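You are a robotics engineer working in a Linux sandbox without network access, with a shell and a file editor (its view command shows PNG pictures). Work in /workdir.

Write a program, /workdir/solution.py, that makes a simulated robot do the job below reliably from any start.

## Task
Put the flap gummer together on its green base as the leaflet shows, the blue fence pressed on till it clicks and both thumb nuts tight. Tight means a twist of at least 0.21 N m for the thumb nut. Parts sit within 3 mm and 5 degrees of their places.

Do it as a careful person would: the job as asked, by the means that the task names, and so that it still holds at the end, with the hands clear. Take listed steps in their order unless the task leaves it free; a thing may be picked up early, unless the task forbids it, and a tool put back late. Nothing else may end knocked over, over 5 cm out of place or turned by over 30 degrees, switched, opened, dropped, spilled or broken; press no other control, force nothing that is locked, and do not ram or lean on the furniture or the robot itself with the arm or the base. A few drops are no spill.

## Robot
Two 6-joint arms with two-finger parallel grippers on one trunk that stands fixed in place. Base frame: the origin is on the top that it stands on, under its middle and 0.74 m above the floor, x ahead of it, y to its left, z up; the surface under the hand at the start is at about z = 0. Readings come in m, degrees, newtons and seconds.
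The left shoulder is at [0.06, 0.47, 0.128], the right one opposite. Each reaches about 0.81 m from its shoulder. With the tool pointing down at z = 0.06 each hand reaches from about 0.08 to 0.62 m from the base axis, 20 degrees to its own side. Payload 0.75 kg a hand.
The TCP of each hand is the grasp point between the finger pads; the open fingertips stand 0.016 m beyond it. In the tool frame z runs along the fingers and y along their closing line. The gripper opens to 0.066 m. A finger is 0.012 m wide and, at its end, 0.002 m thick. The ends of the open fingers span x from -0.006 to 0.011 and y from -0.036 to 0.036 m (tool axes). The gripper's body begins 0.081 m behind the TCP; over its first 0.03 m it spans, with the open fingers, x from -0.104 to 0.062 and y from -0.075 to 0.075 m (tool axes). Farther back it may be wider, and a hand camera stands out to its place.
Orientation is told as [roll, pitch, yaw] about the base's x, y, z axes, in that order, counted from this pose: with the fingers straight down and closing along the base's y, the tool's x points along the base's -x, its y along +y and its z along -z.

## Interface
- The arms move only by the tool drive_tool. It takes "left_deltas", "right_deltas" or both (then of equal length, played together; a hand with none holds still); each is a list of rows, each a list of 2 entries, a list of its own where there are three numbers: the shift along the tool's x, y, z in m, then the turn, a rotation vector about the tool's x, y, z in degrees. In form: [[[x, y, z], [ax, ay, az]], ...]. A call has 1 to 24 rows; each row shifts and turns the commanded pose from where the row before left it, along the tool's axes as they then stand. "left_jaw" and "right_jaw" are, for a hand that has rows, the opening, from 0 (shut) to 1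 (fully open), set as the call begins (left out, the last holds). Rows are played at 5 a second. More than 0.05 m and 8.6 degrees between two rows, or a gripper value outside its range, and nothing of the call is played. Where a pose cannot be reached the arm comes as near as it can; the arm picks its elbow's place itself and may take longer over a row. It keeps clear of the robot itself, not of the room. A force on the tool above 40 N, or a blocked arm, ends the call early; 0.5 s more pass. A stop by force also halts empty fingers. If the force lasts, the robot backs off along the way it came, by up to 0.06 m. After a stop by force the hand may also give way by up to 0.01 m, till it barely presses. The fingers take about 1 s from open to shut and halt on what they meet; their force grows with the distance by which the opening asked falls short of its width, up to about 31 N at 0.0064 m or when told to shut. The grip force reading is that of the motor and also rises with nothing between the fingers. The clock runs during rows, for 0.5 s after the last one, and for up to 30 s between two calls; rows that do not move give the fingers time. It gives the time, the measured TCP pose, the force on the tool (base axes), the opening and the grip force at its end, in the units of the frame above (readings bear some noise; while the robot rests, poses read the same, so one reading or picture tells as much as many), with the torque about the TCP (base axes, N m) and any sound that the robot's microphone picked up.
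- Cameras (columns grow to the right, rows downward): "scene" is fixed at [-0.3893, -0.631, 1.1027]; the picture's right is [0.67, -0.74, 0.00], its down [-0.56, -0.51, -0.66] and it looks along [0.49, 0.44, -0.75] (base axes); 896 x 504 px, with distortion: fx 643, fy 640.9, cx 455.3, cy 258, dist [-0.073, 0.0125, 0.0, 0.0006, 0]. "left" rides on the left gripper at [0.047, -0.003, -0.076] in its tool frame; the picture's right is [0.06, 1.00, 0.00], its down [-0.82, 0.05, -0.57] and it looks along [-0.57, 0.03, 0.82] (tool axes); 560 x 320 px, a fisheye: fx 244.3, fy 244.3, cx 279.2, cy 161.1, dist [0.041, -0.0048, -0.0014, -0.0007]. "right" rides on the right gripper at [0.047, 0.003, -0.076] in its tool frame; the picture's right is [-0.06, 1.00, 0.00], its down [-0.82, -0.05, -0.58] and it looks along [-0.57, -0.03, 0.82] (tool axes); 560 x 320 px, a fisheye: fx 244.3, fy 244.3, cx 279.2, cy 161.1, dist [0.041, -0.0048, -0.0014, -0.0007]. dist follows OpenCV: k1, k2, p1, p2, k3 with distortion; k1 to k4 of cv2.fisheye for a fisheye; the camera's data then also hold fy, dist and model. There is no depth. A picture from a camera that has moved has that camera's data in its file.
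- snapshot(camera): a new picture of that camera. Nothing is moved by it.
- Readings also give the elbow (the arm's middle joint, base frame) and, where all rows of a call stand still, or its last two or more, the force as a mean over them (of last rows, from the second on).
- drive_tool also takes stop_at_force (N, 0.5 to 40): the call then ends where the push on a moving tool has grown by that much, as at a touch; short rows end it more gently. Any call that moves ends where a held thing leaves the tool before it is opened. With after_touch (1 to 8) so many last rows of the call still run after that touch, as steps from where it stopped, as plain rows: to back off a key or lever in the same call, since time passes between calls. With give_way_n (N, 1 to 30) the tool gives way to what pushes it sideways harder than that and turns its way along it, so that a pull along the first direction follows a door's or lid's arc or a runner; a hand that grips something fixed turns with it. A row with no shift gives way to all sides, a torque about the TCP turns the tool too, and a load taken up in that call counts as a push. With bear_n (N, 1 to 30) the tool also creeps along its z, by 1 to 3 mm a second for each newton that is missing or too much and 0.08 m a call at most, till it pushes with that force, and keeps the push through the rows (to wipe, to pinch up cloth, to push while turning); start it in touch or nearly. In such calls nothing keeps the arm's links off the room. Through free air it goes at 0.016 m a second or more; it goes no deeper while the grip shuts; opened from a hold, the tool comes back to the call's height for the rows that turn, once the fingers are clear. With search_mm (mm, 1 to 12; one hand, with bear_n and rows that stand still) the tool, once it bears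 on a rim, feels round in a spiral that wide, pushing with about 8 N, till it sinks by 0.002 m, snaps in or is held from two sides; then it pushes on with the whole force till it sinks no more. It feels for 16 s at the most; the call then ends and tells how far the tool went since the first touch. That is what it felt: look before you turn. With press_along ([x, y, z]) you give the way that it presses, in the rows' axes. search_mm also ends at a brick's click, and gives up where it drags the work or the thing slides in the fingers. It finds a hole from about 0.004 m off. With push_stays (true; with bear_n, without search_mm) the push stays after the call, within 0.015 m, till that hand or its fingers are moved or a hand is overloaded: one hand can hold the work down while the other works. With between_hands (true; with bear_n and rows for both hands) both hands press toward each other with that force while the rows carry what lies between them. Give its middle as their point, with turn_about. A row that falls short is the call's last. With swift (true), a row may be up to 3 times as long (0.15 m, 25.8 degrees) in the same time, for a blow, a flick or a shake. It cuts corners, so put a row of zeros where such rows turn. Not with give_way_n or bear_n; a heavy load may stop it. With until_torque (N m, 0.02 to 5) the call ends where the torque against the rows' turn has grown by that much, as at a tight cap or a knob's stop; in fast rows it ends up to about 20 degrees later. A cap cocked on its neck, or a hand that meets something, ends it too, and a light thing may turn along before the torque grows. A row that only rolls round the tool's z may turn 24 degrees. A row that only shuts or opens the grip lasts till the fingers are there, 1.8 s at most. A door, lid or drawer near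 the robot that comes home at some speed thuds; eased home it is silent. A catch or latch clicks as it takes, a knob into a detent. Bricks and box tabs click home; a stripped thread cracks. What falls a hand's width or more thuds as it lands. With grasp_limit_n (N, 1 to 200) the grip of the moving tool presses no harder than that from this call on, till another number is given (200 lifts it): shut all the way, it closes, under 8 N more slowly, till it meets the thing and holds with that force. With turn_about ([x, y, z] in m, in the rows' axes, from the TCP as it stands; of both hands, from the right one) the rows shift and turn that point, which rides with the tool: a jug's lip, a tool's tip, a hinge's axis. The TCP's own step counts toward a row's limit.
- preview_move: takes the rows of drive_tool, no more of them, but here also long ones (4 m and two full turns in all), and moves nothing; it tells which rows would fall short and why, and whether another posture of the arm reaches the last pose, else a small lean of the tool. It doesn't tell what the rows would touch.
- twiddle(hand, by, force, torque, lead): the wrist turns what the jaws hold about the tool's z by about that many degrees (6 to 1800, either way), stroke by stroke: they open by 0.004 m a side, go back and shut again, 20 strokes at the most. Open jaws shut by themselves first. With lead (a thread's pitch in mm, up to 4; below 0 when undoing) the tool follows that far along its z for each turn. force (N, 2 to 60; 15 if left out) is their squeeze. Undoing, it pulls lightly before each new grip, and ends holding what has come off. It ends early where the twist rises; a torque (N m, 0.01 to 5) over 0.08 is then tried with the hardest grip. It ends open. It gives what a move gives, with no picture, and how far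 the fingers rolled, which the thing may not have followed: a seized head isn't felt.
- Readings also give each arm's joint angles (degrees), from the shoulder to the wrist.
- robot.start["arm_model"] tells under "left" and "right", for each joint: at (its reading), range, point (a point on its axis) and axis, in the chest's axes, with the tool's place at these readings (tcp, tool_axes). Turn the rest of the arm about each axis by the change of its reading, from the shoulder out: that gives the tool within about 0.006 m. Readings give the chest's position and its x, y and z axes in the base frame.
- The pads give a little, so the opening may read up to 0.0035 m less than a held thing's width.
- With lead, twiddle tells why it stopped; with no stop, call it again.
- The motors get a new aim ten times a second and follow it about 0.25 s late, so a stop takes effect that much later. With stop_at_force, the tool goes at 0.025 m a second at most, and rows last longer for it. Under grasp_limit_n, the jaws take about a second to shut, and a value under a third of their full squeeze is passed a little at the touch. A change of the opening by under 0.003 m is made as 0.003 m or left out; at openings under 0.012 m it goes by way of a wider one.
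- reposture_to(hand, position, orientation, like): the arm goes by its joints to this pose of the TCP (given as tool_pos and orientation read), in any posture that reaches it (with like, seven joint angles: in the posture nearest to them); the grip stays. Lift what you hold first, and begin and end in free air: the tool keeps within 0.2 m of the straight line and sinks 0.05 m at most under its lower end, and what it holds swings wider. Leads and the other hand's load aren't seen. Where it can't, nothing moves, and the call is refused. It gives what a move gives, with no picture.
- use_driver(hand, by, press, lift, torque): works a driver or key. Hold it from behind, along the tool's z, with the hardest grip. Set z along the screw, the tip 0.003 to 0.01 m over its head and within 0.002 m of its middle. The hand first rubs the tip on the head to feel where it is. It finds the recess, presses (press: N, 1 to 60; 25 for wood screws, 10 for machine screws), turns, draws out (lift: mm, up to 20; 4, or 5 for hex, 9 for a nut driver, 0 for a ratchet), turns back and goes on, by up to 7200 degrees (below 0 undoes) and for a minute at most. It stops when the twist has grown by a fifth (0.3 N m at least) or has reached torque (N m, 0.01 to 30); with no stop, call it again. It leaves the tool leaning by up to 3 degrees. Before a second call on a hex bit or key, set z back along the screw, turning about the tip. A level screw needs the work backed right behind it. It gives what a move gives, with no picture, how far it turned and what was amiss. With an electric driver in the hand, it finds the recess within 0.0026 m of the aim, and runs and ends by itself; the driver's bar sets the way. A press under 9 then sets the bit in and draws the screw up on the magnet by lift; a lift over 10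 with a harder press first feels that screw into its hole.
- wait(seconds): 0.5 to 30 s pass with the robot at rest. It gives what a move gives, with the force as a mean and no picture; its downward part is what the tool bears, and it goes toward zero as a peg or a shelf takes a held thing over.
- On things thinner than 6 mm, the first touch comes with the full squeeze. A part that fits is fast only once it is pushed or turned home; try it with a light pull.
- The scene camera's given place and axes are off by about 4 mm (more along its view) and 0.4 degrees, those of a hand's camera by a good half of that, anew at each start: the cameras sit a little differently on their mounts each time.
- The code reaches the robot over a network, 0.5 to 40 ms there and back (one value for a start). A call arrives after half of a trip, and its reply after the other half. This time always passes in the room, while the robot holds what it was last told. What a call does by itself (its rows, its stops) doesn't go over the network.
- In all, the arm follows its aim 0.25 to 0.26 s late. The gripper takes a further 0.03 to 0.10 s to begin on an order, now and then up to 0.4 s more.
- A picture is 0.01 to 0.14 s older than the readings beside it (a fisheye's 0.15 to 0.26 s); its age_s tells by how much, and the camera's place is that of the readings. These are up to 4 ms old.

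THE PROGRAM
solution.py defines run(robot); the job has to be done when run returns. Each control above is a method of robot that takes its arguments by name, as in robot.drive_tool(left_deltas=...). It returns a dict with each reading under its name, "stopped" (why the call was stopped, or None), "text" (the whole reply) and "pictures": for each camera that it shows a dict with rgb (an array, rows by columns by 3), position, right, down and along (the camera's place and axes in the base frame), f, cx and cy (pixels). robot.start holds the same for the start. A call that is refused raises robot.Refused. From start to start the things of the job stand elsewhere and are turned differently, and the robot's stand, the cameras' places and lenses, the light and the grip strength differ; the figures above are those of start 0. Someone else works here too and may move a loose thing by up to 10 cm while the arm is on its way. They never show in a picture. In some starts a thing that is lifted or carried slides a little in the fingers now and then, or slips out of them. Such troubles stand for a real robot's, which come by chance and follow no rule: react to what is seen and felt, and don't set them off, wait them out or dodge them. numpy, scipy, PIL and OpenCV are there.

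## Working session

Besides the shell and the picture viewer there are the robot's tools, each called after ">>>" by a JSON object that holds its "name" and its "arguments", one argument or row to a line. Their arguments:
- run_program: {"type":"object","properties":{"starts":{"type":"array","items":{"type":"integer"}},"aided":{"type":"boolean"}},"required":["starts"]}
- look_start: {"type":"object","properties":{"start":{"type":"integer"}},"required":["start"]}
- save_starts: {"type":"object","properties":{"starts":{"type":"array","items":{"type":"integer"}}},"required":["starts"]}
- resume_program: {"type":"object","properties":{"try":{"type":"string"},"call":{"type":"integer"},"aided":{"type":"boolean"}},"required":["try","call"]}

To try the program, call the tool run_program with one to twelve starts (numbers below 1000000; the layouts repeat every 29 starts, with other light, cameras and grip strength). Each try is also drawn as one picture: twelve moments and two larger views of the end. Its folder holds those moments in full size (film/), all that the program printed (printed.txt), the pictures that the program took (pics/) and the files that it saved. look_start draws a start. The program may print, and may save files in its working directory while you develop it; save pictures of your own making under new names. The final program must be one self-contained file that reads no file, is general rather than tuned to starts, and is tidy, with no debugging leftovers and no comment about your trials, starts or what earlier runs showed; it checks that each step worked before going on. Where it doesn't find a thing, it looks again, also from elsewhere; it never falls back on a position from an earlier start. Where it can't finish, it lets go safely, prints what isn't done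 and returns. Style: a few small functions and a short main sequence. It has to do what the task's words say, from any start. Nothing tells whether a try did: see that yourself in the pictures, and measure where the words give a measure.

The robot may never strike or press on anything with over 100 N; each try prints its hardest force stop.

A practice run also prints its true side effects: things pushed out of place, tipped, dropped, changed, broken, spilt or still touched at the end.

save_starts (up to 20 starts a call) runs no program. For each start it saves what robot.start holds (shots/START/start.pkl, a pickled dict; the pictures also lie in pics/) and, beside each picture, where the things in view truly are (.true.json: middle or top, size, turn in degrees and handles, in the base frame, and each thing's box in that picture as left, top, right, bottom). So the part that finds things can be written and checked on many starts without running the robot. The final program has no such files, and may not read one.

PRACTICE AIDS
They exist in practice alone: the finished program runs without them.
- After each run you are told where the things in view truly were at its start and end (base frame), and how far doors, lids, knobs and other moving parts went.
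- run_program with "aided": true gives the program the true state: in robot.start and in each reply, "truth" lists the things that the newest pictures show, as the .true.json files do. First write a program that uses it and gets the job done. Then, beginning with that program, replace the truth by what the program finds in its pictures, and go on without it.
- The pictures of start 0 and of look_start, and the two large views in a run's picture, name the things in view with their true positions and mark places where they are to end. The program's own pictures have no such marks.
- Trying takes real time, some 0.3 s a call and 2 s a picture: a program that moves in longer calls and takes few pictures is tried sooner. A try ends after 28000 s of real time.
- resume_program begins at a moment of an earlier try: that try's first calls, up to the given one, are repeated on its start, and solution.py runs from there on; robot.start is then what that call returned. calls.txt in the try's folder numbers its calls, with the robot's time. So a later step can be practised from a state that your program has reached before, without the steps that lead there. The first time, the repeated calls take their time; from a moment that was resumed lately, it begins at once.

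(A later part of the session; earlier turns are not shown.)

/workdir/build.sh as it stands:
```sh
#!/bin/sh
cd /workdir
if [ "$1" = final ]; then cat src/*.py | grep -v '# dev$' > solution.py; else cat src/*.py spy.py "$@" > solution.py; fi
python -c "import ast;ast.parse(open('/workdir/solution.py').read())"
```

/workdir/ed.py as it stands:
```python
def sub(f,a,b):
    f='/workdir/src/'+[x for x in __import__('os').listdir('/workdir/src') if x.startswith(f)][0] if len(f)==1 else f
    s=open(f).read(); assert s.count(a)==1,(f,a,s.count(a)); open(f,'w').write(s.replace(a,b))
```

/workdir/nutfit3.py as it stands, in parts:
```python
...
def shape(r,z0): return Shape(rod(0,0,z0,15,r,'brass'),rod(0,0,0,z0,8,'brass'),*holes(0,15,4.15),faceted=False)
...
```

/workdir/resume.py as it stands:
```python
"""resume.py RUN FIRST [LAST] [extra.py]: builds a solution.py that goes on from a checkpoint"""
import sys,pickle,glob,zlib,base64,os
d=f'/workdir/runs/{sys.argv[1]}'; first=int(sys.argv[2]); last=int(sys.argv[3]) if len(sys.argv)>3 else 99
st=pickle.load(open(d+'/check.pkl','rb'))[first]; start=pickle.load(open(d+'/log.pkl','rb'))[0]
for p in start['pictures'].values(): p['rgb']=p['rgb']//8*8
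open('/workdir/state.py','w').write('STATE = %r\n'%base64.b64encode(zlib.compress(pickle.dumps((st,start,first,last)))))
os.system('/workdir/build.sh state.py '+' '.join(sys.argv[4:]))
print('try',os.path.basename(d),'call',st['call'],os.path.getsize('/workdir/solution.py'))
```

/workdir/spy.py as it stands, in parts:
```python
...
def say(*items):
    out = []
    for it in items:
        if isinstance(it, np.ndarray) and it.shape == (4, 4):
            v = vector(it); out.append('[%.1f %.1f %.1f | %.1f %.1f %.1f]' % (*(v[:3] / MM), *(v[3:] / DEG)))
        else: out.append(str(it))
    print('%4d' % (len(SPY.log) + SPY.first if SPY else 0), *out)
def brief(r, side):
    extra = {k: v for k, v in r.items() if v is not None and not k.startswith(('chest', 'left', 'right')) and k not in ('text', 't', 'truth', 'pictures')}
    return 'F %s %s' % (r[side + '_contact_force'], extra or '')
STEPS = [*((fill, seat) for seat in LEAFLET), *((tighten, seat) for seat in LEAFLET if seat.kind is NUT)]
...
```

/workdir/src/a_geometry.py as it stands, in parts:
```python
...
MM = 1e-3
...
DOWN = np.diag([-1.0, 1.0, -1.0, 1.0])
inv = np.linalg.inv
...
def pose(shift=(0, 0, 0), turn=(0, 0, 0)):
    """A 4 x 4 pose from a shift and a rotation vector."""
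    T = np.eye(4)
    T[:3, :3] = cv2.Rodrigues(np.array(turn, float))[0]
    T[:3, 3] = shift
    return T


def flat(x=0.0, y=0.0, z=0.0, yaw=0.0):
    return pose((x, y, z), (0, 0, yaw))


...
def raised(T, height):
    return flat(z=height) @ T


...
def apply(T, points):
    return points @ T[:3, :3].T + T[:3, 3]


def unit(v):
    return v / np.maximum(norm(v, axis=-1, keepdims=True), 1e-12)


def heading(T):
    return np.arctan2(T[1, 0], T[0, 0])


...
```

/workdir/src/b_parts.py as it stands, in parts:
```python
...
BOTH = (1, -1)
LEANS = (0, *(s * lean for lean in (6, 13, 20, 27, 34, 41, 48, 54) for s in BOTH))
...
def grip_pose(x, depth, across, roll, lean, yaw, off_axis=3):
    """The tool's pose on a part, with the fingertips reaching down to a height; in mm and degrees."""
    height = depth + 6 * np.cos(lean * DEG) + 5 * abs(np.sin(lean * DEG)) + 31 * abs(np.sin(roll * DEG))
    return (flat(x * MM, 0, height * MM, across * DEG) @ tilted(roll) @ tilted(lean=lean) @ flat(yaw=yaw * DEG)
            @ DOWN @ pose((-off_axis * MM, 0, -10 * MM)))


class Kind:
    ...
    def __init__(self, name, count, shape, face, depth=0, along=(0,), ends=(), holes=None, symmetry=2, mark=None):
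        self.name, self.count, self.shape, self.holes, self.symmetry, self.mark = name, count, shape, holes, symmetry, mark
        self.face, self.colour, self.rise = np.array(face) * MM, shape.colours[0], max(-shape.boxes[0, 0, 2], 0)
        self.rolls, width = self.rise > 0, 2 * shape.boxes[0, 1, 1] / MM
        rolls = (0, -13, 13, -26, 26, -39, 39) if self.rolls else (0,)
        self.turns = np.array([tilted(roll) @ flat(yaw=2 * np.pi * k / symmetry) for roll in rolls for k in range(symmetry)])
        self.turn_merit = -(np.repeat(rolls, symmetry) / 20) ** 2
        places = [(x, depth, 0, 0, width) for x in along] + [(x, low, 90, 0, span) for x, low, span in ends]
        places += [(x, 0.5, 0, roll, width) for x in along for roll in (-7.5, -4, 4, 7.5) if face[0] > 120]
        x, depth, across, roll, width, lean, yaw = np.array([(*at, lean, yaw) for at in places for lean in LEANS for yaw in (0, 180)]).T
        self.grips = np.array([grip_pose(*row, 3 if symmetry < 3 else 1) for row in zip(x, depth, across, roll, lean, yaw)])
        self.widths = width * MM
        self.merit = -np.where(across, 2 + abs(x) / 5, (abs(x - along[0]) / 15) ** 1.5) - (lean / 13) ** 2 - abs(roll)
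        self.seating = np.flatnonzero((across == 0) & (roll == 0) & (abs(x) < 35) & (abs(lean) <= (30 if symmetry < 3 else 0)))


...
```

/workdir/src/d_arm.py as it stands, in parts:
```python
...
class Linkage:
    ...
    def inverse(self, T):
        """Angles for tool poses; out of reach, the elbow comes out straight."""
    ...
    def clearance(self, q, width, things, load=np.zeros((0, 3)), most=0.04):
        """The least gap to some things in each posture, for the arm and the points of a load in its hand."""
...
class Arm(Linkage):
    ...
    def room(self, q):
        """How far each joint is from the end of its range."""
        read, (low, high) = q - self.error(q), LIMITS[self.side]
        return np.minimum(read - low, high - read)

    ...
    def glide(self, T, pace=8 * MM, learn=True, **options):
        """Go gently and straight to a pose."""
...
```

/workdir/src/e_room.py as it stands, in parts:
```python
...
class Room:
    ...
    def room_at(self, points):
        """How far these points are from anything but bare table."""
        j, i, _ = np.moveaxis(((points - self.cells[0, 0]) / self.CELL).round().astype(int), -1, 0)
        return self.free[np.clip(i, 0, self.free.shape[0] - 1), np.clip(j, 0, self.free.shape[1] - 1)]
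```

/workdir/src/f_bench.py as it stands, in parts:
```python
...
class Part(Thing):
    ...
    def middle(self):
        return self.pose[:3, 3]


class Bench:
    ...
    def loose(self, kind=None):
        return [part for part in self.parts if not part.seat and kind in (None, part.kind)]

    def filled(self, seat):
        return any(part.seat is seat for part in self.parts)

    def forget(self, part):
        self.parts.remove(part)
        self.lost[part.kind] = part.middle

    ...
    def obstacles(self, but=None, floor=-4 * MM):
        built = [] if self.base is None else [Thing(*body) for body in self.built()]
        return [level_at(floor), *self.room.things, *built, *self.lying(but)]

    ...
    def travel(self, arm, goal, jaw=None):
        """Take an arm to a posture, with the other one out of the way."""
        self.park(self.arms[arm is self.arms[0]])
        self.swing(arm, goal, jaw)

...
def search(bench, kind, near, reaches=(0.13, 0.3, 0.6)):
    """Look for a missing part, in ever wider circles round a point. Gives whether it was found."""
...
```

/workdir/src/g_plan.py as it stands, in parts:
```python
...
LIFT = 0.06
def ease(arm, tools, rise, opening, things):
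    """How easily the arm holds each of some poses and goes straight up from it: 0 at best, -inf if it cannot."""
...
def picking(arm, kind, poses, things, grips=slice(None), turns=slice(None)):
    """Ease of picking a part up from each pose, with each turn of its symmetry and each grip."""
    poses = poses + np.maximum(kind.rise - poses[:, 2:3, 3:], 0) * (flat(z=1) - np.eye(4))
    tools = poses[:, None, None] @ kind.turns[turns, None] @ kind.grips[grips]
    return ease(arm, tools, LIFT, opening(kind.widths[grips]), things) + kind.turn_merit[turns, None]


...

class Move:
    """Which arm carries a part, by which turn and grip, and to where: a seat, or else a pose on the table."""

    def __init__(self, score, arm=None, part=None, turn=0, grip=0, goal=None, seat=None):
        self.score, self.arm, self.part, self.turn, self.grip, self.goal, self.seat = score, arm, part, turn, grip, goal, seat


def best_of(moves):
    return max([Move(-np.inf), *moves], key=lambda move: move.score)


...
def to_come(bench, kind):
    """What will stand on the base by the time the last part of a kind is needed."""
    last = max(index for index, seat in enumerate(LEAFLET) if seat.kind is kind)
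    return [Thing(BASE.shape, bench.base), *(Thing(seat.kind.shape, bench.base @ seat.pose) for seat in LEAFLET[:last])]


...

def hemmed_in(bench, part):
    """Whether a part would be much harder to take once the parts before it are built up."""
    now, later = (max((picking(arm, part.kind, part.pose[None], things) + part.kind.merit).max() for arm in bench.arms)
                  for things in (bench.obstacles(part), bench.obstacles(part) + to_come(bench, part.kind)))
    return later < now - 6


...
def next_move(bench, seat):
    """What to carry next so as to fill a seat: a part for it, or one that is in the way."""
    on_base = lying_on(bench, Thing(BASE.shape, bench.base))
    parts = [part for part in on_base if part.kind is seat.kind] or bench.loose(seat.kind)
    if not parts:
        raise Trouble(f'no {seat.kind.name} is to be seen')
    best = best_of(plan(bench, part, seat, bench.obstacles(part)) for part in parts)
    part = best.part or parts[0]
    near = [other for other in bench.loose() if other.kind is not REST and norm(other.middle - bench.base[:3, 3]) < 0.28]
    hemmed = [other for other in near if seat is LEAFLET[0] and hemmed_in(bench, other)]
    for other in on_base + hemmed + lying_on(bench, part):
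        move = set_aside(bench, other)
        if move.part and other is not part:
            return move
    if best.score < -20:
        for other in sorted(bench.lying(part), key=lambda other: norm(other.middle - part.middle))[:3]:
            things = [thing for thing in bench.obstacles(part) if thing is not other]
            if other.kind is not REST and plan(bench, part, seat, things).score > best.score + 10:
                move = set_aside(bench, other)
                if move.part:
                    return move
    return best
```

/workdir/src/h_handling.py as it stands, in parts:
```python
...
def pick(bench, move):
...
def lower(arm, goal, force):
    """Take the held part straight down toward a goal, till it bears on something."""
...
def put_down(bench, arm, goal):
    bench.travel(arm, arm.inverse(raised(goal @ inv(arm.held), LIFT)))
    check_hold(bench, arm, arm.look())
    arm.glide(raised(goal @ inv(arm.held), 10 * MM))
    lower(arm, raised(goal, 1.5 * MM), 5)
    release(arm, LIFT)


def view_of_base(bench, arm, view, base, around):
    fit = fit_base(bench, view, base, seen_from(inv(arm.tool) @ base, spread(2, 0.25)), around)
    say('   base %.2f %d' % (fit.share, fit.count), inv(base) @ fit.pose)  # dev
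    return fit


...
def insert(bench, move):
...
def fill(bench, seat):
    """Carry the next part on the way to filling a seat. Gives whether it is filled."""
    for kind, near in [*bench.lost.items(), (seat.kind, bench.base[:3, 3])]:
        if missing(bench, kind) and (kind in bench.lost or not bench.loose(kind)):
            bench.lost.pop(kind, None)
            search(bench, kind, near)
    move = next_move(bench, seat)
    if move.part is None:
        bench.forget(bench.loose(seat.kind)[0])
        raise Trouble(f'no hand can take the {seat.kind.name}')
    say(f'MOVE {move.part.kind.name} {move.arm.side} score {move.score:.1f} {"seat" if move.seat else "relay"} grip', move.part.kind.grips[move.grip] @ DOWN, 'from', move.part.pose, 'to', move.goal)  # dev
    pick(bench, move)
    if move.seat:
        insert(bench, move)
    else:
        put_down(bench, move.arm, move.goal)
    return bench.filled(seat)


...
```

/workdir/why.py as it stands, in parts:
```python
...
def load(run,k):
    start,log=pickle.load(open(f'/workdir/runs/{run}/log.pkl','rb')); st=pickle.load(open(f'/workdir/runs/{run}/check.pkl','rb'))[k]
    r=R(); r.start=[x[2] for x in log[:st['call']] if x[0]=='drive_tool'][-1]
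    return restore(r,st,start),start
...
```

View /workdir/runs/023_start10/film.png

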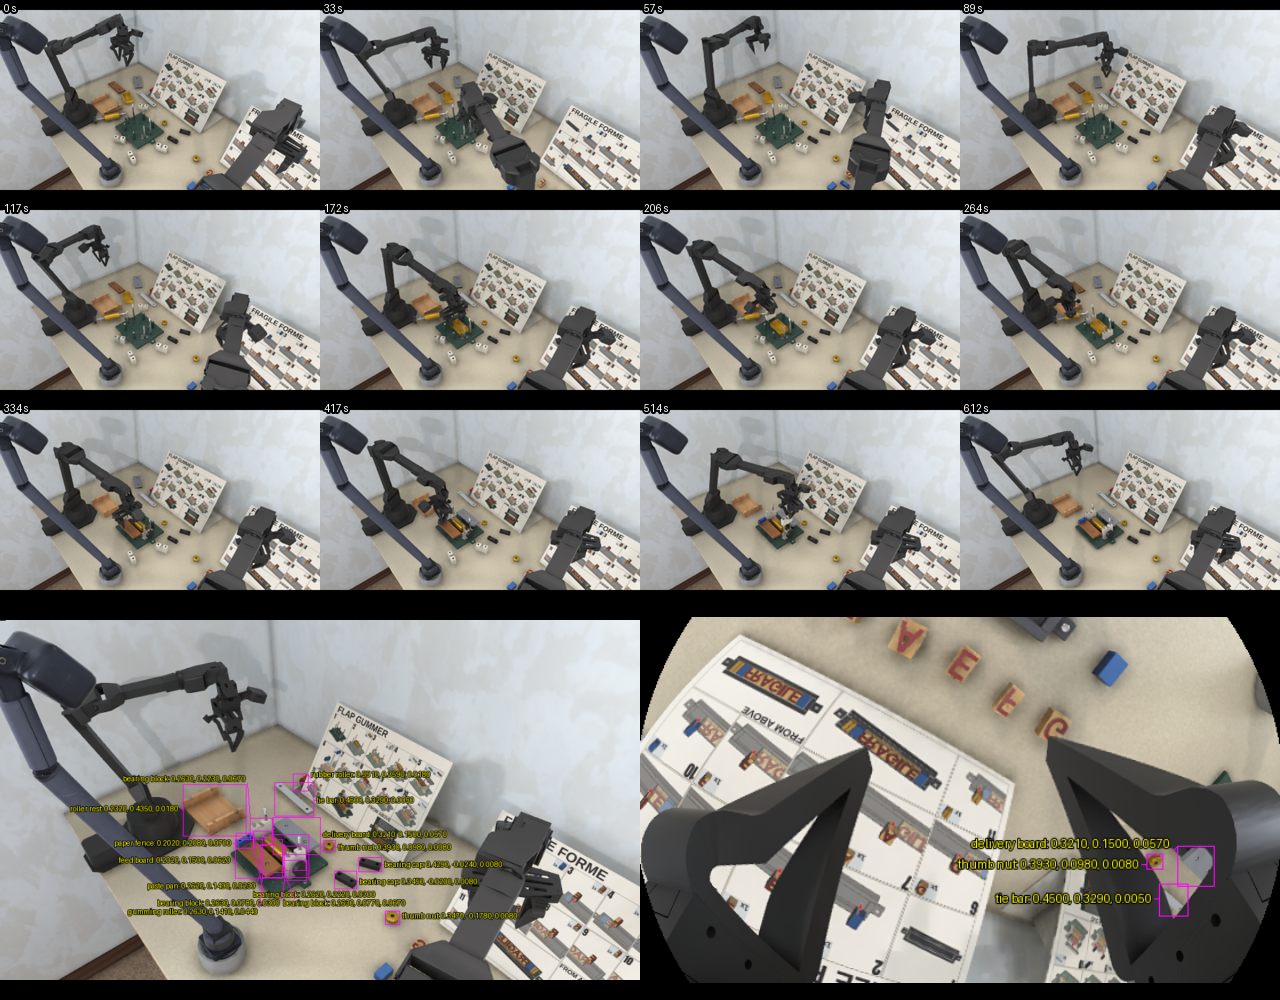

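```bash
cd /workdir && cp -r src src_old8 && python - <<'E'
from ed import sub
sub('b', """        places += [(x, 0.5, 0, roll, width) for x in along for roll in (-7.5, -4, 4, 7.5) if face[0] > 120]
""", """        places += [(x, 0.5, 0, roll, width) for x in along for roll in (-7.5, -4, 4, 7.5) if face[0] > 120]
        places += [(s * x, -6, 0, 0, 8) for s in BOTH for x in (49, 71) if self.rolls]
""")
sub('b', """        self.merit = -np.where(across, 2 + abs(x) / 5, (abs(x - along[0]) / 15) ** 1.5) - (lean / 13) ** 2 - abs(roll)
""", """        self.merit = -np.where(across, 2 + abs(x) / 5, (abs(x - along[0]) / 15) ** 1.5) - (lean / 13) ** 2 - abs(roll)
        self.merit -= 15 * (self.rolls & (abs(x) > 40))
""")
sub('g', '''class Move:
    """Which arm carries a part, by which turn and grip, and to where: a seat, or else a pose on the table."""

    def __init__(self, score, arm=None, part=None, turn=0, grip=0, goal=None, seat=None):
        self.score, self.arm, self.part, self.turn, self.grip, self.goal, self.seat = score, arm, part, turn, grip, goal, seat
''', '''class Move:
    """Which arm carries a part, by which turn and grip, and to where: a seat, or else a pose on the table.

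    With rake, the tool's pose behind the part, the part is not gripped but pushed there.
    """

    def __init__(self, score, arm=None, part=None, turn=0, grip=0, goal=None, seat=None, rake=None):
        self.score, self.arm, self.part, self.turn, self.grip = score, arm, part, turn, grip
        self.goal, self.seat, self.rake = goal, seat, rake
''')
sub('g', '''def hemmed_in(bench, part):
    """Whether a part would be much harder to take once the parts before it are built up."""
    now, later = (max((picking(arm, part.kind, part.pose[None], things) + part.kind.merit).max() for arm in bench.arms)
                  for things in (bench.obstacles(part), bench.obstacles(part) + to_come(bench, part.kind)))
    return later < now - 6
''', '''def handiness(bench, kind, T, things):
    """How easily a part at T can be picked up, by the best grip of either hand."""
    return max((picking(arm, kind, T[None], things) + kind.merit).max() for arm in bench.arms)


def raking(bench, part):
    """The moves that rake a part over the table with the fingertips, the ways that it neither tips nor rolls."""
    kind, things, width = part.kind, bench.obstacles(part), 0.7 * part.kind.face[1]
    size = np.ptp(kind.shape.boxes[0], axis=0)
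    gaps, leans, yaws = np.array([(gap, lean, yaw) for gap in (11, 19, 30) for lean in LEANS for yaw in (0, 180)]).T
    for side in [side for side in range(4) if size[side % 2] > 1.4 * size[2]]:
        frame = flat(*part.middle[:2], part.middle[2] - kind.rise, heading(part.pose) + side * np.pi / 2)
        tools = frame @ np.array([grip_pose(x, 2, 0, 0, lean, yaw) for x, lean, yaw in zip(-size[side % 2] / 2 / MM - gaps, leans, yaws)])
        for way in (0.06, 0.1):
            shift = pose(frame[:3, 0] * way)
            swept = apply(part.pose, kind.shape.dots) + np.linspace(0.2, 1, 5)[:, None, None] * shift[:3, 3]
            if clearance(swept, 0, things[1:]).min() > 0 and bench.room.room_at(swept).min() > 0:
                onward = handiness(bench, kind, shift @ part.pose, things) - 12 - 30 * way - gaps / 10 - (leans / 30) ** 2
                for arm in bench.arms:
                    scores = onward + ease(arm, tools, LIFT, width, [*things, part]) + ease(arm, shift @ tools, LIFT, width, things)
                    yield Move(scores.max(), arm, part, goal=shift @ part.pose, rake=tools[scores.argmax()])


def hemmed_in(bench, part):
    """Whether a part would be much harder to take once the parts before it are built up."""
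    things = bench.obstacles(part)
    return handiness(bench, part.kind, part.pose, things + to_come(bench, part.kind)) < handiness(bench, part.kind, part.pose, things) - 6
''')
sub('g', '''                if move.part:
                    return move
    return best
''', '''                if move.part:
                    return move
    return best if best.score > -25 else best_of([best, *raking(bench, part)])
''')
sub('h', '''def view_of_base(''', '''def rake(bench, move):
    """Set the fingertips down behind a part and push it along; it has to be looked for afterwards."""
    arm, part, shift = move.arm, move.part, move.goal @ inv(move.part.pose)
    bench.travel(arm, arm.inverse(raised(move.rake, LIFT)), jaw=0.7 * part.kind.face[1])
    arm.glide(raised(move.rake, 12 * MM), hold=1)
    arm.held = inv(move.rake) @ part.pose
    lower(arm, part.pose, 4)
    start = raised(arm.tool, 2 * MM)
    say('   rake from', inv(move.rake) @ arm.tool, brief(arm.reply, arm.side))  # dev
    part.pose = move.goal
    bench.forget(part)
    arm.glide(start, learn=False)
    arm.glide(shift @ start, pace=5 * MM, learn=False, stop_at_force=25)
    say('   raked', inv(shift @ start) @ arm.tool, brief(arm.reply, arm.side))  # dev
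    arm.glide(pose(-8 * MM * unit(shift[:3, 3])) @ raised(arm.tool, 5 * MM), learn=False)
    arm.glide(raised(arm.tool, LIFT), learn=False, hold=1)


def view_of_base(''')
sub('h', '''    say(f'MOVE {move.part.kind.name} {move.arm.side} score {move.score:.1f} {"seat" if move.seat else "relay"} grip', move.part.kind.grips[move.grip] @ DOWN, 'from', move.part.pose, 'to', move.goal)  # dev
    pick(bench, move)
    if move.seat:
        insert(bench, move)
    else:
        put_down(bench, move.arm, move.goal)
    return bench.filled(seat)
''', '''    say(f'MOVE {move.part.kind.name} {move.arm.side} score {move.score:.1f} {"seat" if move.seat else "relay" if move.rake is None else "rake"} grip', (move.part.kind.grips[move.grip] if move.rake is None else inv(move.part.pose) @ move.rake) @ DOWN, 'from', move.part.pose, 'to', move.goal)  # dev
    if move.rake is not None:
        rake(bench, move)
    elif move.seat:
        pick(bench, move)
        insert(bench, move)
    else:
        pick(bench, move)
        put_down(bench, move.arm, move.goal)
    return bench.filled(seat)
''')
E
./build.sh; cat > t7.py <<'E'
from why import *
import time
for run,k in (('023_start10',9),('023_start3',4)):
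    b,start=load(run,k); seat=STEPS[k][1]; t=time.time()
    for part in b.loose(seat.kind):
        for m in raking(b,part):
            if np.isfinite(m.score): say('rake',m.arm.side,round(m.score,1),inv(part.pose)@m.rake@DOWN,m.goal)
    m=next_move(b,seat); say(run,m.score,m.arm and m.arm.side,m.part and m.part.kind.name, m.rake is not None, m.part and m.part.kind.grips[m.grip]@DOWN, m.goal,time.time()-t)
E
python t7.py
```

```text
   0 023_start10 -32.806004613131 left rubber roller False [-49.7 0.0 11.4 | 20.4 0.0 178.8] [219.1 -29.9 18.1 | 0.0 0.0 160.7] 7.516566038131714
   0 rake left -17.1 [0.0 39.9 19.7 | 26.6 -26.6 87.1] [128.0 265.2 0.0 | 0.0 0.0 85.6]
   0 rake left -18.3 [0.0 39.9 19.7 | 26.6 -26.6 87.1] [167.9 262.2 0.0 | 0.0 0.0 85.6]
   0 023_start3 -17.132791279925996 left feed board True [3.0 0.0 18.0 | 0.0 0.0 0.0] [128.0 265.2 0.0 | 0.0 0.0 85.6] 3.284897804260254
```

```bash
cd /workdir && python - <<'E'
from ed import sub
sub('h', ", learn=False, stop_at_force=25)", ", learn=False)")
E
python resume.py 023_start3 4 5
```

```text
try 023_start3 call 193 809445
```

>>> {"name": "resume_program", "arguments": {
  "try": "023_start3",
  "call": 193,
  "aided": true
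}}

```text
start 3: the program ran to its end; ended at 361 s after 46 calls; force stops 0; side effects: none; picture: runs/030_start3/film.png
truly, at the start (base frame, m): paste pan middle [0.431, 0.348, 0.011], turned -67.0 degrees; bearing block middle [0.368, -0.224, 0.018], turned 123.0 degrees; bearing block middle [0.307, -0.134, 0.018], turned 129.0 degrees; bearing block middle [0.369, 0.199, 0.018], turned -146.0 degrees; bearing block middle [0.368, -0.285, 0.018], turned 97.0 degrees; gumming roller middle [0.254, 0.321, 0.03], turned -91.0 degrees; rubber roller middle [0.305, 0.503, 0.018], turned -4.0 degrees; feed board middle [0.07, 0.273, 0.01], turned -94.0 degrees; delivery board middle [0.476, 0.543, 0.005], turned 35.0 degrees; bearing cap middle [0.218, -0.157, 0.008], turned 69.0 degrees; bearing cap middle [0.451, -0.166, 0.008], turned 110.0 degrees; tie bar middle [0.599, 0.271, 0.005], turned -157.0 degrees; paper fence middle [0.118, -0.234, 0.008], turned -157.0 degrees; thumb nut middle [0.482, -0.092, 0.008], turned -122.0 degrees; thumb nut middle [0.467, 0.034, 0.008], turned -174.0 degrees; letter e block middle [0.377, -0.505, 0.012], turned -92.0 degrees
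truly, at the end (base frame, m): paste pan middle [0.312, 0.049, 0.023], turned -90.0 degrees; bearing block middle [0.368, -0.224, 0.018], turned 123.0 degrees; bearing block middle [0.307, -0.134, 0.018], turned 129.0 degrees; bearing block middle [0.313, 0.122, 0.03], turned -90.0 degrees; bearing block middle [0.313, -0.023, 0.03], turned -90.0 degrees; gumming roller middle [0.312, 0.043, 0.044], turned -90.0 degrees; rubber roller middle [0.305, 0.503, 0.018], turned -4.0 degrees; feed board middle [0.253, 0.049, 0.062], turned -90.0 degrees; delivery board middle [0.476, 0.543, 0.005], turned 35.0 degrees; bearing cap middle [0.218, -0.157, 0.008], turned 69.0 degrees; bearing cap middle [0.451, -0.166, 0.008], turned 110.0 degrees; tie bar middle [0.599, 0.271, 0.005], turned -157.0 degrees; paper fence middle [0.118, -0.234, 0.008], turned -157.0 degrees; thumb nut middle [0.482, -0.092, 0.008], turned -122.0 degrees; thumb nut middle [0.467, 0.034, 0.008], turned -174.0 degrees; letter g block middle [0.377, -0.375, 0.012], turned -83.0 degrees
89 261 [0.3 0.2 -0.1 | 0.1 0.3 0.1]
 220   over entry [1.3 -0.5 33.8 | -0.5 0.1 -0.0]
 222    held 0.74 188 [-0.6 0.2 0.7 | -0.1 -0.7 0.1]
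 222    base 0.87 273 [-0.8 0.8 0.1 | -0.1 0.2 -0.0]
 222   over entry [-0.9 -1.7 7.5 | -0.4 -0.2 0.3]
 222       trim [ 0.    0.    0.   -0.35  0.16  0.42] [ 0.   1.4  0.  -0.3]
 223       trim [ 0.    0.    0.   -0.15 -0.35  0.02] [-1.4 -0.1  0.1  0.1]
 224       trim [ 0.    0.    0.    0.09  0.01 -0.06] [ 0.2 -0.3 -0.   0. ]
 225   dipped [-0.6 -0.8 -1.7 | 0.1 -1.0 -0.0] F [0.3, -0.6, 1.0] 
 226    lowered -1 [-1.0 -0.3 0.3 | 0.1 0.0 0.0] F [1.8, -5.1, -0.5] 
 227    lowered -4 [-0.8 -0.7 -1.8 | -0.1 0.1 -0.0] F [0.3, -0.7, 8.2] 
 229    opened [-0.1 -0.0 -0.1 | 0.0 0.0 0.0] 0.1
 232    base 0.84 308 [-0.2 0.2 1.3 | -0.1 0.3 -0.0]
 232   check base 0.84 part 0.66 0.54 147 [-0.0 -1.3 4.0 | 0.2 -4.4 -0.8]
 234    base 0.83 292 [-0.4 0.6 -0.6 | -0.1 0.3 0.0]
 234   check base 0.83 part 0.97 0.53 178 [-0.6 -0.3 -0.6 | -0.6 -0.5 -0.0]
                                                                                                                                                                                                                                                                                                                                                                                                                                                                                                                                                                                                                                                                                                                                                                                                                                                                                                                                                                                                                                                                                                                                                                                                                                                                                                                                                                                                                                                                                                                                                            cpu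 6 calls 46
```

```bash
cd /workdir && cut -c1-190 runs/030_start3/printed.txt | head -30; python resume.py 023_start10 9 10
```

```text
 193 MOVE feed board left score -17.1 rake grip [0.0 39.9 19.7 | 26.6 -26.6 87.1] from [68.1 269.8 0.0 | 0.0 0.0 85.6] to [128.0 265.2 0.0 | 0.0 0.0 85.6]
 197    lowered -1 [0.7 1.0 -1.5 | -0.0 -0.1 -0.1] F [0.0, -0.5, 1.3] 
 198    lowered -3 [0.0 1.1 -2.2 | 0.4 -0.0 -0.0] F [-0.7, 3.8, 9.4] 
 198    rake from [0.3 -0.0 2.1 | 0.1 -0.4 -0.0] F [-0.7, 3.8, 9.4] 
 200    raked [-1.0 -0.1 -0.8 | -0.2 0.2 0.3] F [-2.4, 1.7, 1.3] 
 205 MOVE feed board left score -0.5 seat grip [-1.9 0.0 18.7 | 9.4 0.0 179.8] from [117.4 266.9 -0.0 | 0.0 0.0 83.5] to [250.5 47.6 52.0 | 0.0 0.0 90.2]
 208    follow 1.00 0.74 192 [0.2 1.7 -0.1 | -0.1 -0.4 0.5]
 210    follow 0.97 0.62 230 [0.5 -0.8 0.2 | -0.0 -0.3 -0.6]
 212    follow 0.87 0.55 233 [0.3 -0.2 0.0 | -0.2 -0.2 0.1]
 212       trim [ 0.    0.    0.    0.53 -0.65 -0.48] [ 1.9 -1.7  0.1  0.1]
 213       trim [ 0.    0.    0.   -0.03  0.06  0.17] [-0.1  0.2 -0.  -0.2]
 214    grasp miss [-0.5 0.2 0.1 | -0.2 -0.7 0.1]
 215    width 47.1 [-0.3 -0.0 0.2 | -0.0 -0.7 0.0]
 217    held 0.91 236 [-0.7 0.1 0.8 | -0.1 -0.8 0.0]
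 220    held 0.66 170 [-0.6 0.2 0.6 | -0.1 -0.8 0.0]
 220    base 0.89 261 [0.3 0.2 -0.1 | 0.1 0.3 0.1]
 220   over entry [1.3 -0.5 33.8 | -0.5 0.1 -0.0]
 222    held 0.74 188 [-0.6 0.2 0.7 | -0.1 -0.7 0.1]
 222    base 0.87 273 [-0.8 0.8 0.1 | -0.1 0.2 -0.0]
 222   over entry [-0.9 -1.7 7.5 | -0.4 -0.2 0.3]
 222       trim [ 0.    0.    0.   -0.35  0.16  0.42] [ 0.   1.4  0.  -0.3]
 223       trim [ 0.    0.    0.   -0.15 -0.35  0.02] [-1.4 -0.1  0.1  0.1]
 224       trim [ 0.    0.    0.    0.09  0.01 -0.06] [ 0.2 -0.3 -0.   0. ]
 225   dipped [-0.6 -0.8 -1.7 | 0.1 -1.0 -0.0] F [0.3, -0.6, 1.0] 
 226    lowered -1 [-1.0 -0.3 0.3 | 0.1 0.0 0.0] F [1.8, -5.1, -0.5] 
 227    lowered -4 [-0.8 -0.7 -1.8 | -0.1 0.1 -0.0] F [0.3, -0.7, 8.2] 
 229    opened [-0.1 -0.0 -0.1 | 0.0 0.0 0.0] 0.1
 232    base 0.84 308 [-0.2 0.2 1.3 | -0.1 0.3 -0.0]
 232   check base 0.84 part 0.66 0.54 147 [-0.0 -1.3 4.0 | 0.2 -4.4 -0.8]
 234    base 0.83 292 [-0.4 0.6 -0.6 | -0.1 0.3 0.0]
try 023_start10 call 350 810389
```

>>> {"name": "resume_program", "arguments": {
  "try": "023_start10",
  "call": 350,
  "aided": true
}}

```text
start 10: the program ran to its end; ended at 721 s after 128 calls; force stops 0; side effects: none; picture: runs/031_start10/film.png
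truly, at the start (base frame, m): paste pan middle [0.365, 0.412, 0.011], turned -110.0 degrees; bearing block middle [0.379, 0.266, 0.018], turned 37.0 degrees; bearing block middle [0.121, 0.016, 0.018], turned 168.0 degrees; bearing block middle [0.14, 0.147, 0.018], turned -143.0 degrees; bearing block middle [0.264, -0.031, 0.018], turned 25.0 degrees; gumming roller middle [0.191, 0.324, 0.019], turned 159.0 degrees; rubber roller middle [0.551, 0.359, 0.018], turned -174.0 degrees; feed board middle [0.377, 0.561, 0.01], turned -90.0 degrees; delivery board middle [0.519, 0.518, 0.005], turned -120.0 degrees; bearing cap middle [0.345, -0.02, 0.008], turned 12.0 degrees; bearing cap middle [0.429, -0.024, 0.008], turned -153.0 degrees; tie bar middle [0.45, 0.329, 0.005], turned -93.0 degrees; paper fence middle [0.277, -0.296, 0.008], turned -172.0 degrees; thumb nut middle [0.347, -0.178, 0.008], turned 158.0 degrees; thumb nut middle [0.393, 0.098, 0.008], turned -56.0 degrees; letter a block middle [0.333, -0.47, 0.012], turned -88.0 degrees
truly, at the end (base frame, m): paste pan middle [0.262, 0.149, 0.023], turned -90.0 degrees; bearing block middle [0.262, 0.222, 0.03], turned -90.0 degrees; bearing block middle [0.261, 0.077, 0.067], turned 90.0 degrees; bearing block middle [0.263, 0.078, 0.03], turned 90.0 degrees; bearing block middle [0.262, 0.222, 0.067], turned -90.0 degrees; gumming roller middle [0.263, 0.141, 0.044], turned -90.0 degrees; rubber roller middle [0.261, 0.15, 0.08], turned -90.0 degrees; feed board middle [0.202, 0.15, 0.062], turned -90.0 degrees; delivery board middle [0.321, 0.15, 0.057], turned -90.0 degrees; bearing cap middle [0.345, -0.02, 0.008], turned 12.0 degrees; bearing cap middle [0.429, -0.024, 0.008], turned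 -153.0 degrees; tie bar middle [0.444, 0.329, 0.005], turned -96.0 degrees; paper fence middle [0.202, 0.208, 0.07], turned 90.0 degrees; thumb nut middle [0.347, -0.178, 0.008], turned 158.0 degrees; thumb nut middle [0.393, 0.098, 0.008], turned -56.0 degrees; letter e block middle [0.327, -0.405, 0.012], turned -92.0 degrees
p miss [0.0 -0.5 1.1 | 0.3 0.2 0.0]
 457    width 35.2 [0.0 -0.0 -0.6 | 0.0 0.1 0.0]
 459    held 0.98 238 [-0.2 0.1 -0.5 | -0.0 0.1 0.1]
 462    held 0.90 222 [-0.3 0.1 -0.6 | -0.0 0.1 0.1]
 462    base 0.84 272 [-0.0 -0.2 -1.1 | 0.1 -0.2 -0.1]
 462   over entry [1.0 -0.6 52.8 | 0.0 0.0 0.3]
 464    held 0.78 197 [-0.2 0.1 -0.9 | -0.0 0.4 0.1]
 464    base 0.79 308 [-0.2 0.2 0.6 | -0.1 0.1 0.1]
 464   over entry [0.5 0.3 6.7 | -0.0 -0.3 -0.1]
 464       trim [ 0.    0.    0.    0.01 -0.33 -0.15] [-1.  -0.6 -0.1  0.1]
 465       trim [ 0.    0.    0.   -0.14  0.11  0.2 ] [ 0.1  0.6  0.  -0.1]
 466   dipped [0.8 0.2 -6.5 | 0.7 -1.8 0.2] F [-0.8, 3.0, -0.9] 
 467    lowered -1 [0.5 0.1 0.9 | -0.0 0.2 0.2] F [2.7, -5.2, 0.9] 
 468    lowered -4 [0.4 0.2 0.4 | -0.1 0.3 -0.1] F [-1.1, -0.3, 10.1] 
 470    opened [-0.1 -0.0 -0.1 | 0.0 -0.0 0.0] 0.1
 473    base 0.70 421 [-0.1 -0.3 -0.3 | -0.0 -0.1 -0.0]
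 473   check base 0.70 part 0.47 0.94 100 [0.7 0.4 0.4 | 0.1 -0.2 -0.0]
                                                                                                                                                                                                                                                                                                                                                                                                                                                                                                                                                                                                                                                                                                                                                                                                                                                                                                                                                                                                                                                                                                                                                                                                                                                                                                                                                                                                                                                                                                                                                            cpu 32 calls 128
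```

```bash
cd /workdir && cut -c1-190 runs/031_start10/printed.txt | head -50
```

```text
 350 MOVE rubber roller left score -32.8 relay grip [-49.7 0.0 11.4 | 20.4 0.0 178.8] from [555.8 355.1 18.1 | 0.1 -1.1 7.0] to [219.1 -29.9 18.1 | 0.0 0.0 160.7]
 353    follow 0.69 0.73 93 [-1.3 -1.2 -2.2 | -0.0 0.4 -0.3]
 355    follow 0.71 0.69 113 [-1.1 -0.2 0.7 | 0.7 0.3 0.0]
 357    follow 0.78 0.66 110 [-0.6 -1.1 0.6 | -0.5 0.2 -0.1]
 357       trim [ 0.    0.    0.   -1.37  0.02  1.6 ] [ 1.5 -2.3  2.4 -0.5]
 358       trim [ 0.    0.    0.   -0.25 -0.04  0.31] [ 0.4 -0.4  0.4 -0.1]
 359    grasp miss [1.0 0.3 1.0 | -0.5 0.5 -0.2]
 360    width 13.2 [2.0 -0.0 1.2 | -0.0 0.7 0.0]
the fingers missed the rubber roller
no clear way for the left arm
 423 MOVE rubber roller left score -30.0 relay grip [-76.2 0.0 10.0 | -20.4 -0.0 178.8] from [548.7 351.4 19.8 | -0.1 2.3 5.1] to [179.8 -20.6 18.1 | -0.0 -0.0 -178.8]
 426    follow 0.93 0.85 133 [2.7 -1.2 -1.3 | -0.2 -3.6 0.2]
 428    follow 0.98 0.80 148 [-1.6 1.5 -1.4 | 0.0 0.1 0.2]
 430    follow 0.92 0.75 148 [0.4 -0.8 0.6 | -0.4 1.1 0.0]
 430       trim [ 0.    0.    0.   -0.1  -0.55 -0.03] [ 1.6 -1.   0.4  0. ]
 431       trim [ 0.    0.    0.    0.79 -0.06 -0.1 ] [ 1.   1.6  0.3 -0.4]
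 432       trim [ 0.    0.    0.    0.37  0.12 -0.09] [ 0.   1.   0.  -0.1]
 433    grasp miss [0.8 -0.9 -0.3 | 0.4 -0.6 0.4]
 434    width 7.6 [0.6 0.0 -0.4 | 0.0 -0.6 -0.0]
 436    held 0.93 119 [0.8 0.1 -0.5 | -0.0 -0.5 -0.0]
 440    held 0.96 125 [0.8 0.1 -0.6 | -0.0 -0.6 0.0]
 442    lowered -1 [0.3 0.0 -1.4 | 0.0 0.1 -0.3] F [-0.3, -1.0, -0.6] 
 443    lowered -4 [-0.0 0.6 -2.2 | 0.0 -0.1 0.1] F [0.5, 1.7, 1.1] 
 444    lowered -6 [-0.4 0.8 -3.1 | 0.1 -0.1 0.1] F [1.2, -1.2, 6.3] 
 446    opened [-0.3 -0.0 0.0 | -0.0 -0.2 -0.0] 0.0
 448 MOVE rubber roller left score -0.2 seat grip [-4.0 0.0 9.1 | -9.4 -0.0 179.8] from [180.2 -21.3 16.5 | -0.1 -0.0 -178.8] to [260.8 146.7 80.0 | 0.0 0.0 89.7]
 451    follow 0.95 0.97 192 [-0.7 -0.7 -0.2 | -0.0 0.2 -0.1]
 453    follow 0.98 0.96 232 [1.2 1.3 0.6 | -0.1 0.1 0.0]
 455    follow 0.98 0.94 254 [-0.1 -0.1 0.1 | -0.0 -0.0 -0.1]
 455       trim [ 0.   0.   0.  -0.1 -0.3 -0. ] [ 0.  -1.1 -0.   0.1]
 456    grasp miss [0.0 -0.5 1.1 | 0.3 0.2 0.0]
 457    width 35.2 [0.0 -0.0 -0.6 | 0.0 0.1 0.0]
 459    held 0.98 238 [-0.2 0.1 -0.5 | -0.0 0.1 0.1]
 462    held 0.90 222 [-0.3 0.1 -0.6 | -0.0 0.1 0.1]
 462    base 0.84 272 [-0.0 -0.2 -1.1 | 0.1 -0.2 -0.1]
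 462   over entry [1.0 -0.6 52.8 | 0.0 0.0 0.3]
 464    held 0.78 197 [-0.2 0.1 -0.9 | -0.0 0.4 0.1]
 464    base 0.79 308 [-0.2 0.2 0.6 | -0.1 0.1 0.1]
 464   over entry [0.5 0.3 6.7 | -0.0 -0.3 -0.1]
 464       trim [ 0.    0.    0.    0.01 -0.33 -0.15] [-1.  -0.6 -0.1  0.1]
 465       trim [ 0.    0.    0.   -0.14  0.11  0.2 ] [ 0.1  0.6  0.  -0.1]
 466   dipped [0.8 0.2 -6.5 | 0.7 -1.8 0.2] F [-0.8, 3.0, -0.9] 
 467    lowered -1 [0.5 0.1 0.9 | -0.0 0.2 0.2] F [2.7, -5.2, 0.9] 
 468    lowered -4 [0.4 0.2 0.4 | -0.1 0.3 -0.1] F [-1.1, -0.3, 10.1] 
 470    opened [-0.1 -0.0 -0.1 | 0.0 -0.0 0.0] 0.1
 473    base 0.70 421 [-0.1 -0.3 -0.3 | -0.0 -0.1 -0.0]
 473   check base 0.70 part 0.47 0.94 100 [0.7 0.4 0.4 | 0.1 -0.2 -0.0]
                                                                                                                                                                                              
```

```bash
cd /workdir && python - <<'E'
from ed import sub
sub('b', "        places += [(s * x, -6, 0, 0, 8) for s in BOTH for x in (49, 71) if self.rolls]\n", "        places += [(s * 72, -6, 0, 0, 8) for s in BOTH if self.rolls and not mark]\n")
sub('b', "self.merit -= 15 * (self.rolls & (abs(x) > 40))", "self.merit -= 10 * (self.rolls & (abs(x) > 40))")
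sub('h', """            bench.lost.pop(kind, None)
            search(bench, kind, near)
""", """            search(bench, kind, near)
            bench.lost.pop(kind, None)
""")
E
./build.sh; cat ins.py
```

```text
"""ins.py RUN...: one line for each insertion"""
import sys,re,glob
for pat in sys.argv[1:]:
  for d in sorted(glob.glob(f'/workdir/runs/{pat}*')):
    print('==',d.split('/')[-1]); cur=''
    for l in open(d+'/printed.txt'):
        l=l.rstrip(); w=l.split()
        if not w: continue
        v=re.search(r'\[([-\d. ]+)\| ([-\d. ]+)\]',l); v=[float(x) for x in (v[1]+v[2]).split()] if v else None
        F=re.search(r'F \[.*?, .*?, (.*?)\]',l)
        if 'MOVE' in l:
            if cur: print(cur)
            cur=f"{w[0]} {w[3][:4] if w[2] in('bearing','paste','paper','tie','thumb') else w[2][:4]} {w[4][0]} {w[6]} {w[7]}"
        elif 'WIDE' in l: cur+=' WIDE'
        elif 'over entry' in l: cur+=' ^'
        elif 'relay' in cur and 'lowered' in l: cur=re.sub(r' v\S*$','',cur)+f' v{v[2]}'
        elif 'dipped' in l: cur+=f' d({v[0]},{v[1]})'
        elif 'lowered' in l: cur=re.sub(r' v\S*$','',cur)+f' v{v[2]}'
        elif ' bear ' in l: cur+=' S' if 'search' in l.split('F [')[0] else ' b'+w[2]
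        elif 'caught' in l: cur+=f' c({v[0]},{v[1]},{v[2]})'
        elif 'heard' in l and '!!' in l: cur+=' <'+re.search(r"'heard': '(.*?)'",l)[1][:12]+'>'
        elif 'check' in l and v: cur+=' | '+' '.join(w[2:])
        elif 'twists' in l: cur+=' '+' '.join(w[2:])
        elif ' nut 0' in l and v: cur+=f' {v[2]}'
        elif 'stroke' in l: cur+='!' if 'True' in l else ','
        elif not w[0].isdigit() and not l.startswith('  ') or w[0]=='cpu': cur+='\n   *** '+l.strip()[:110]
    print(cur)
```

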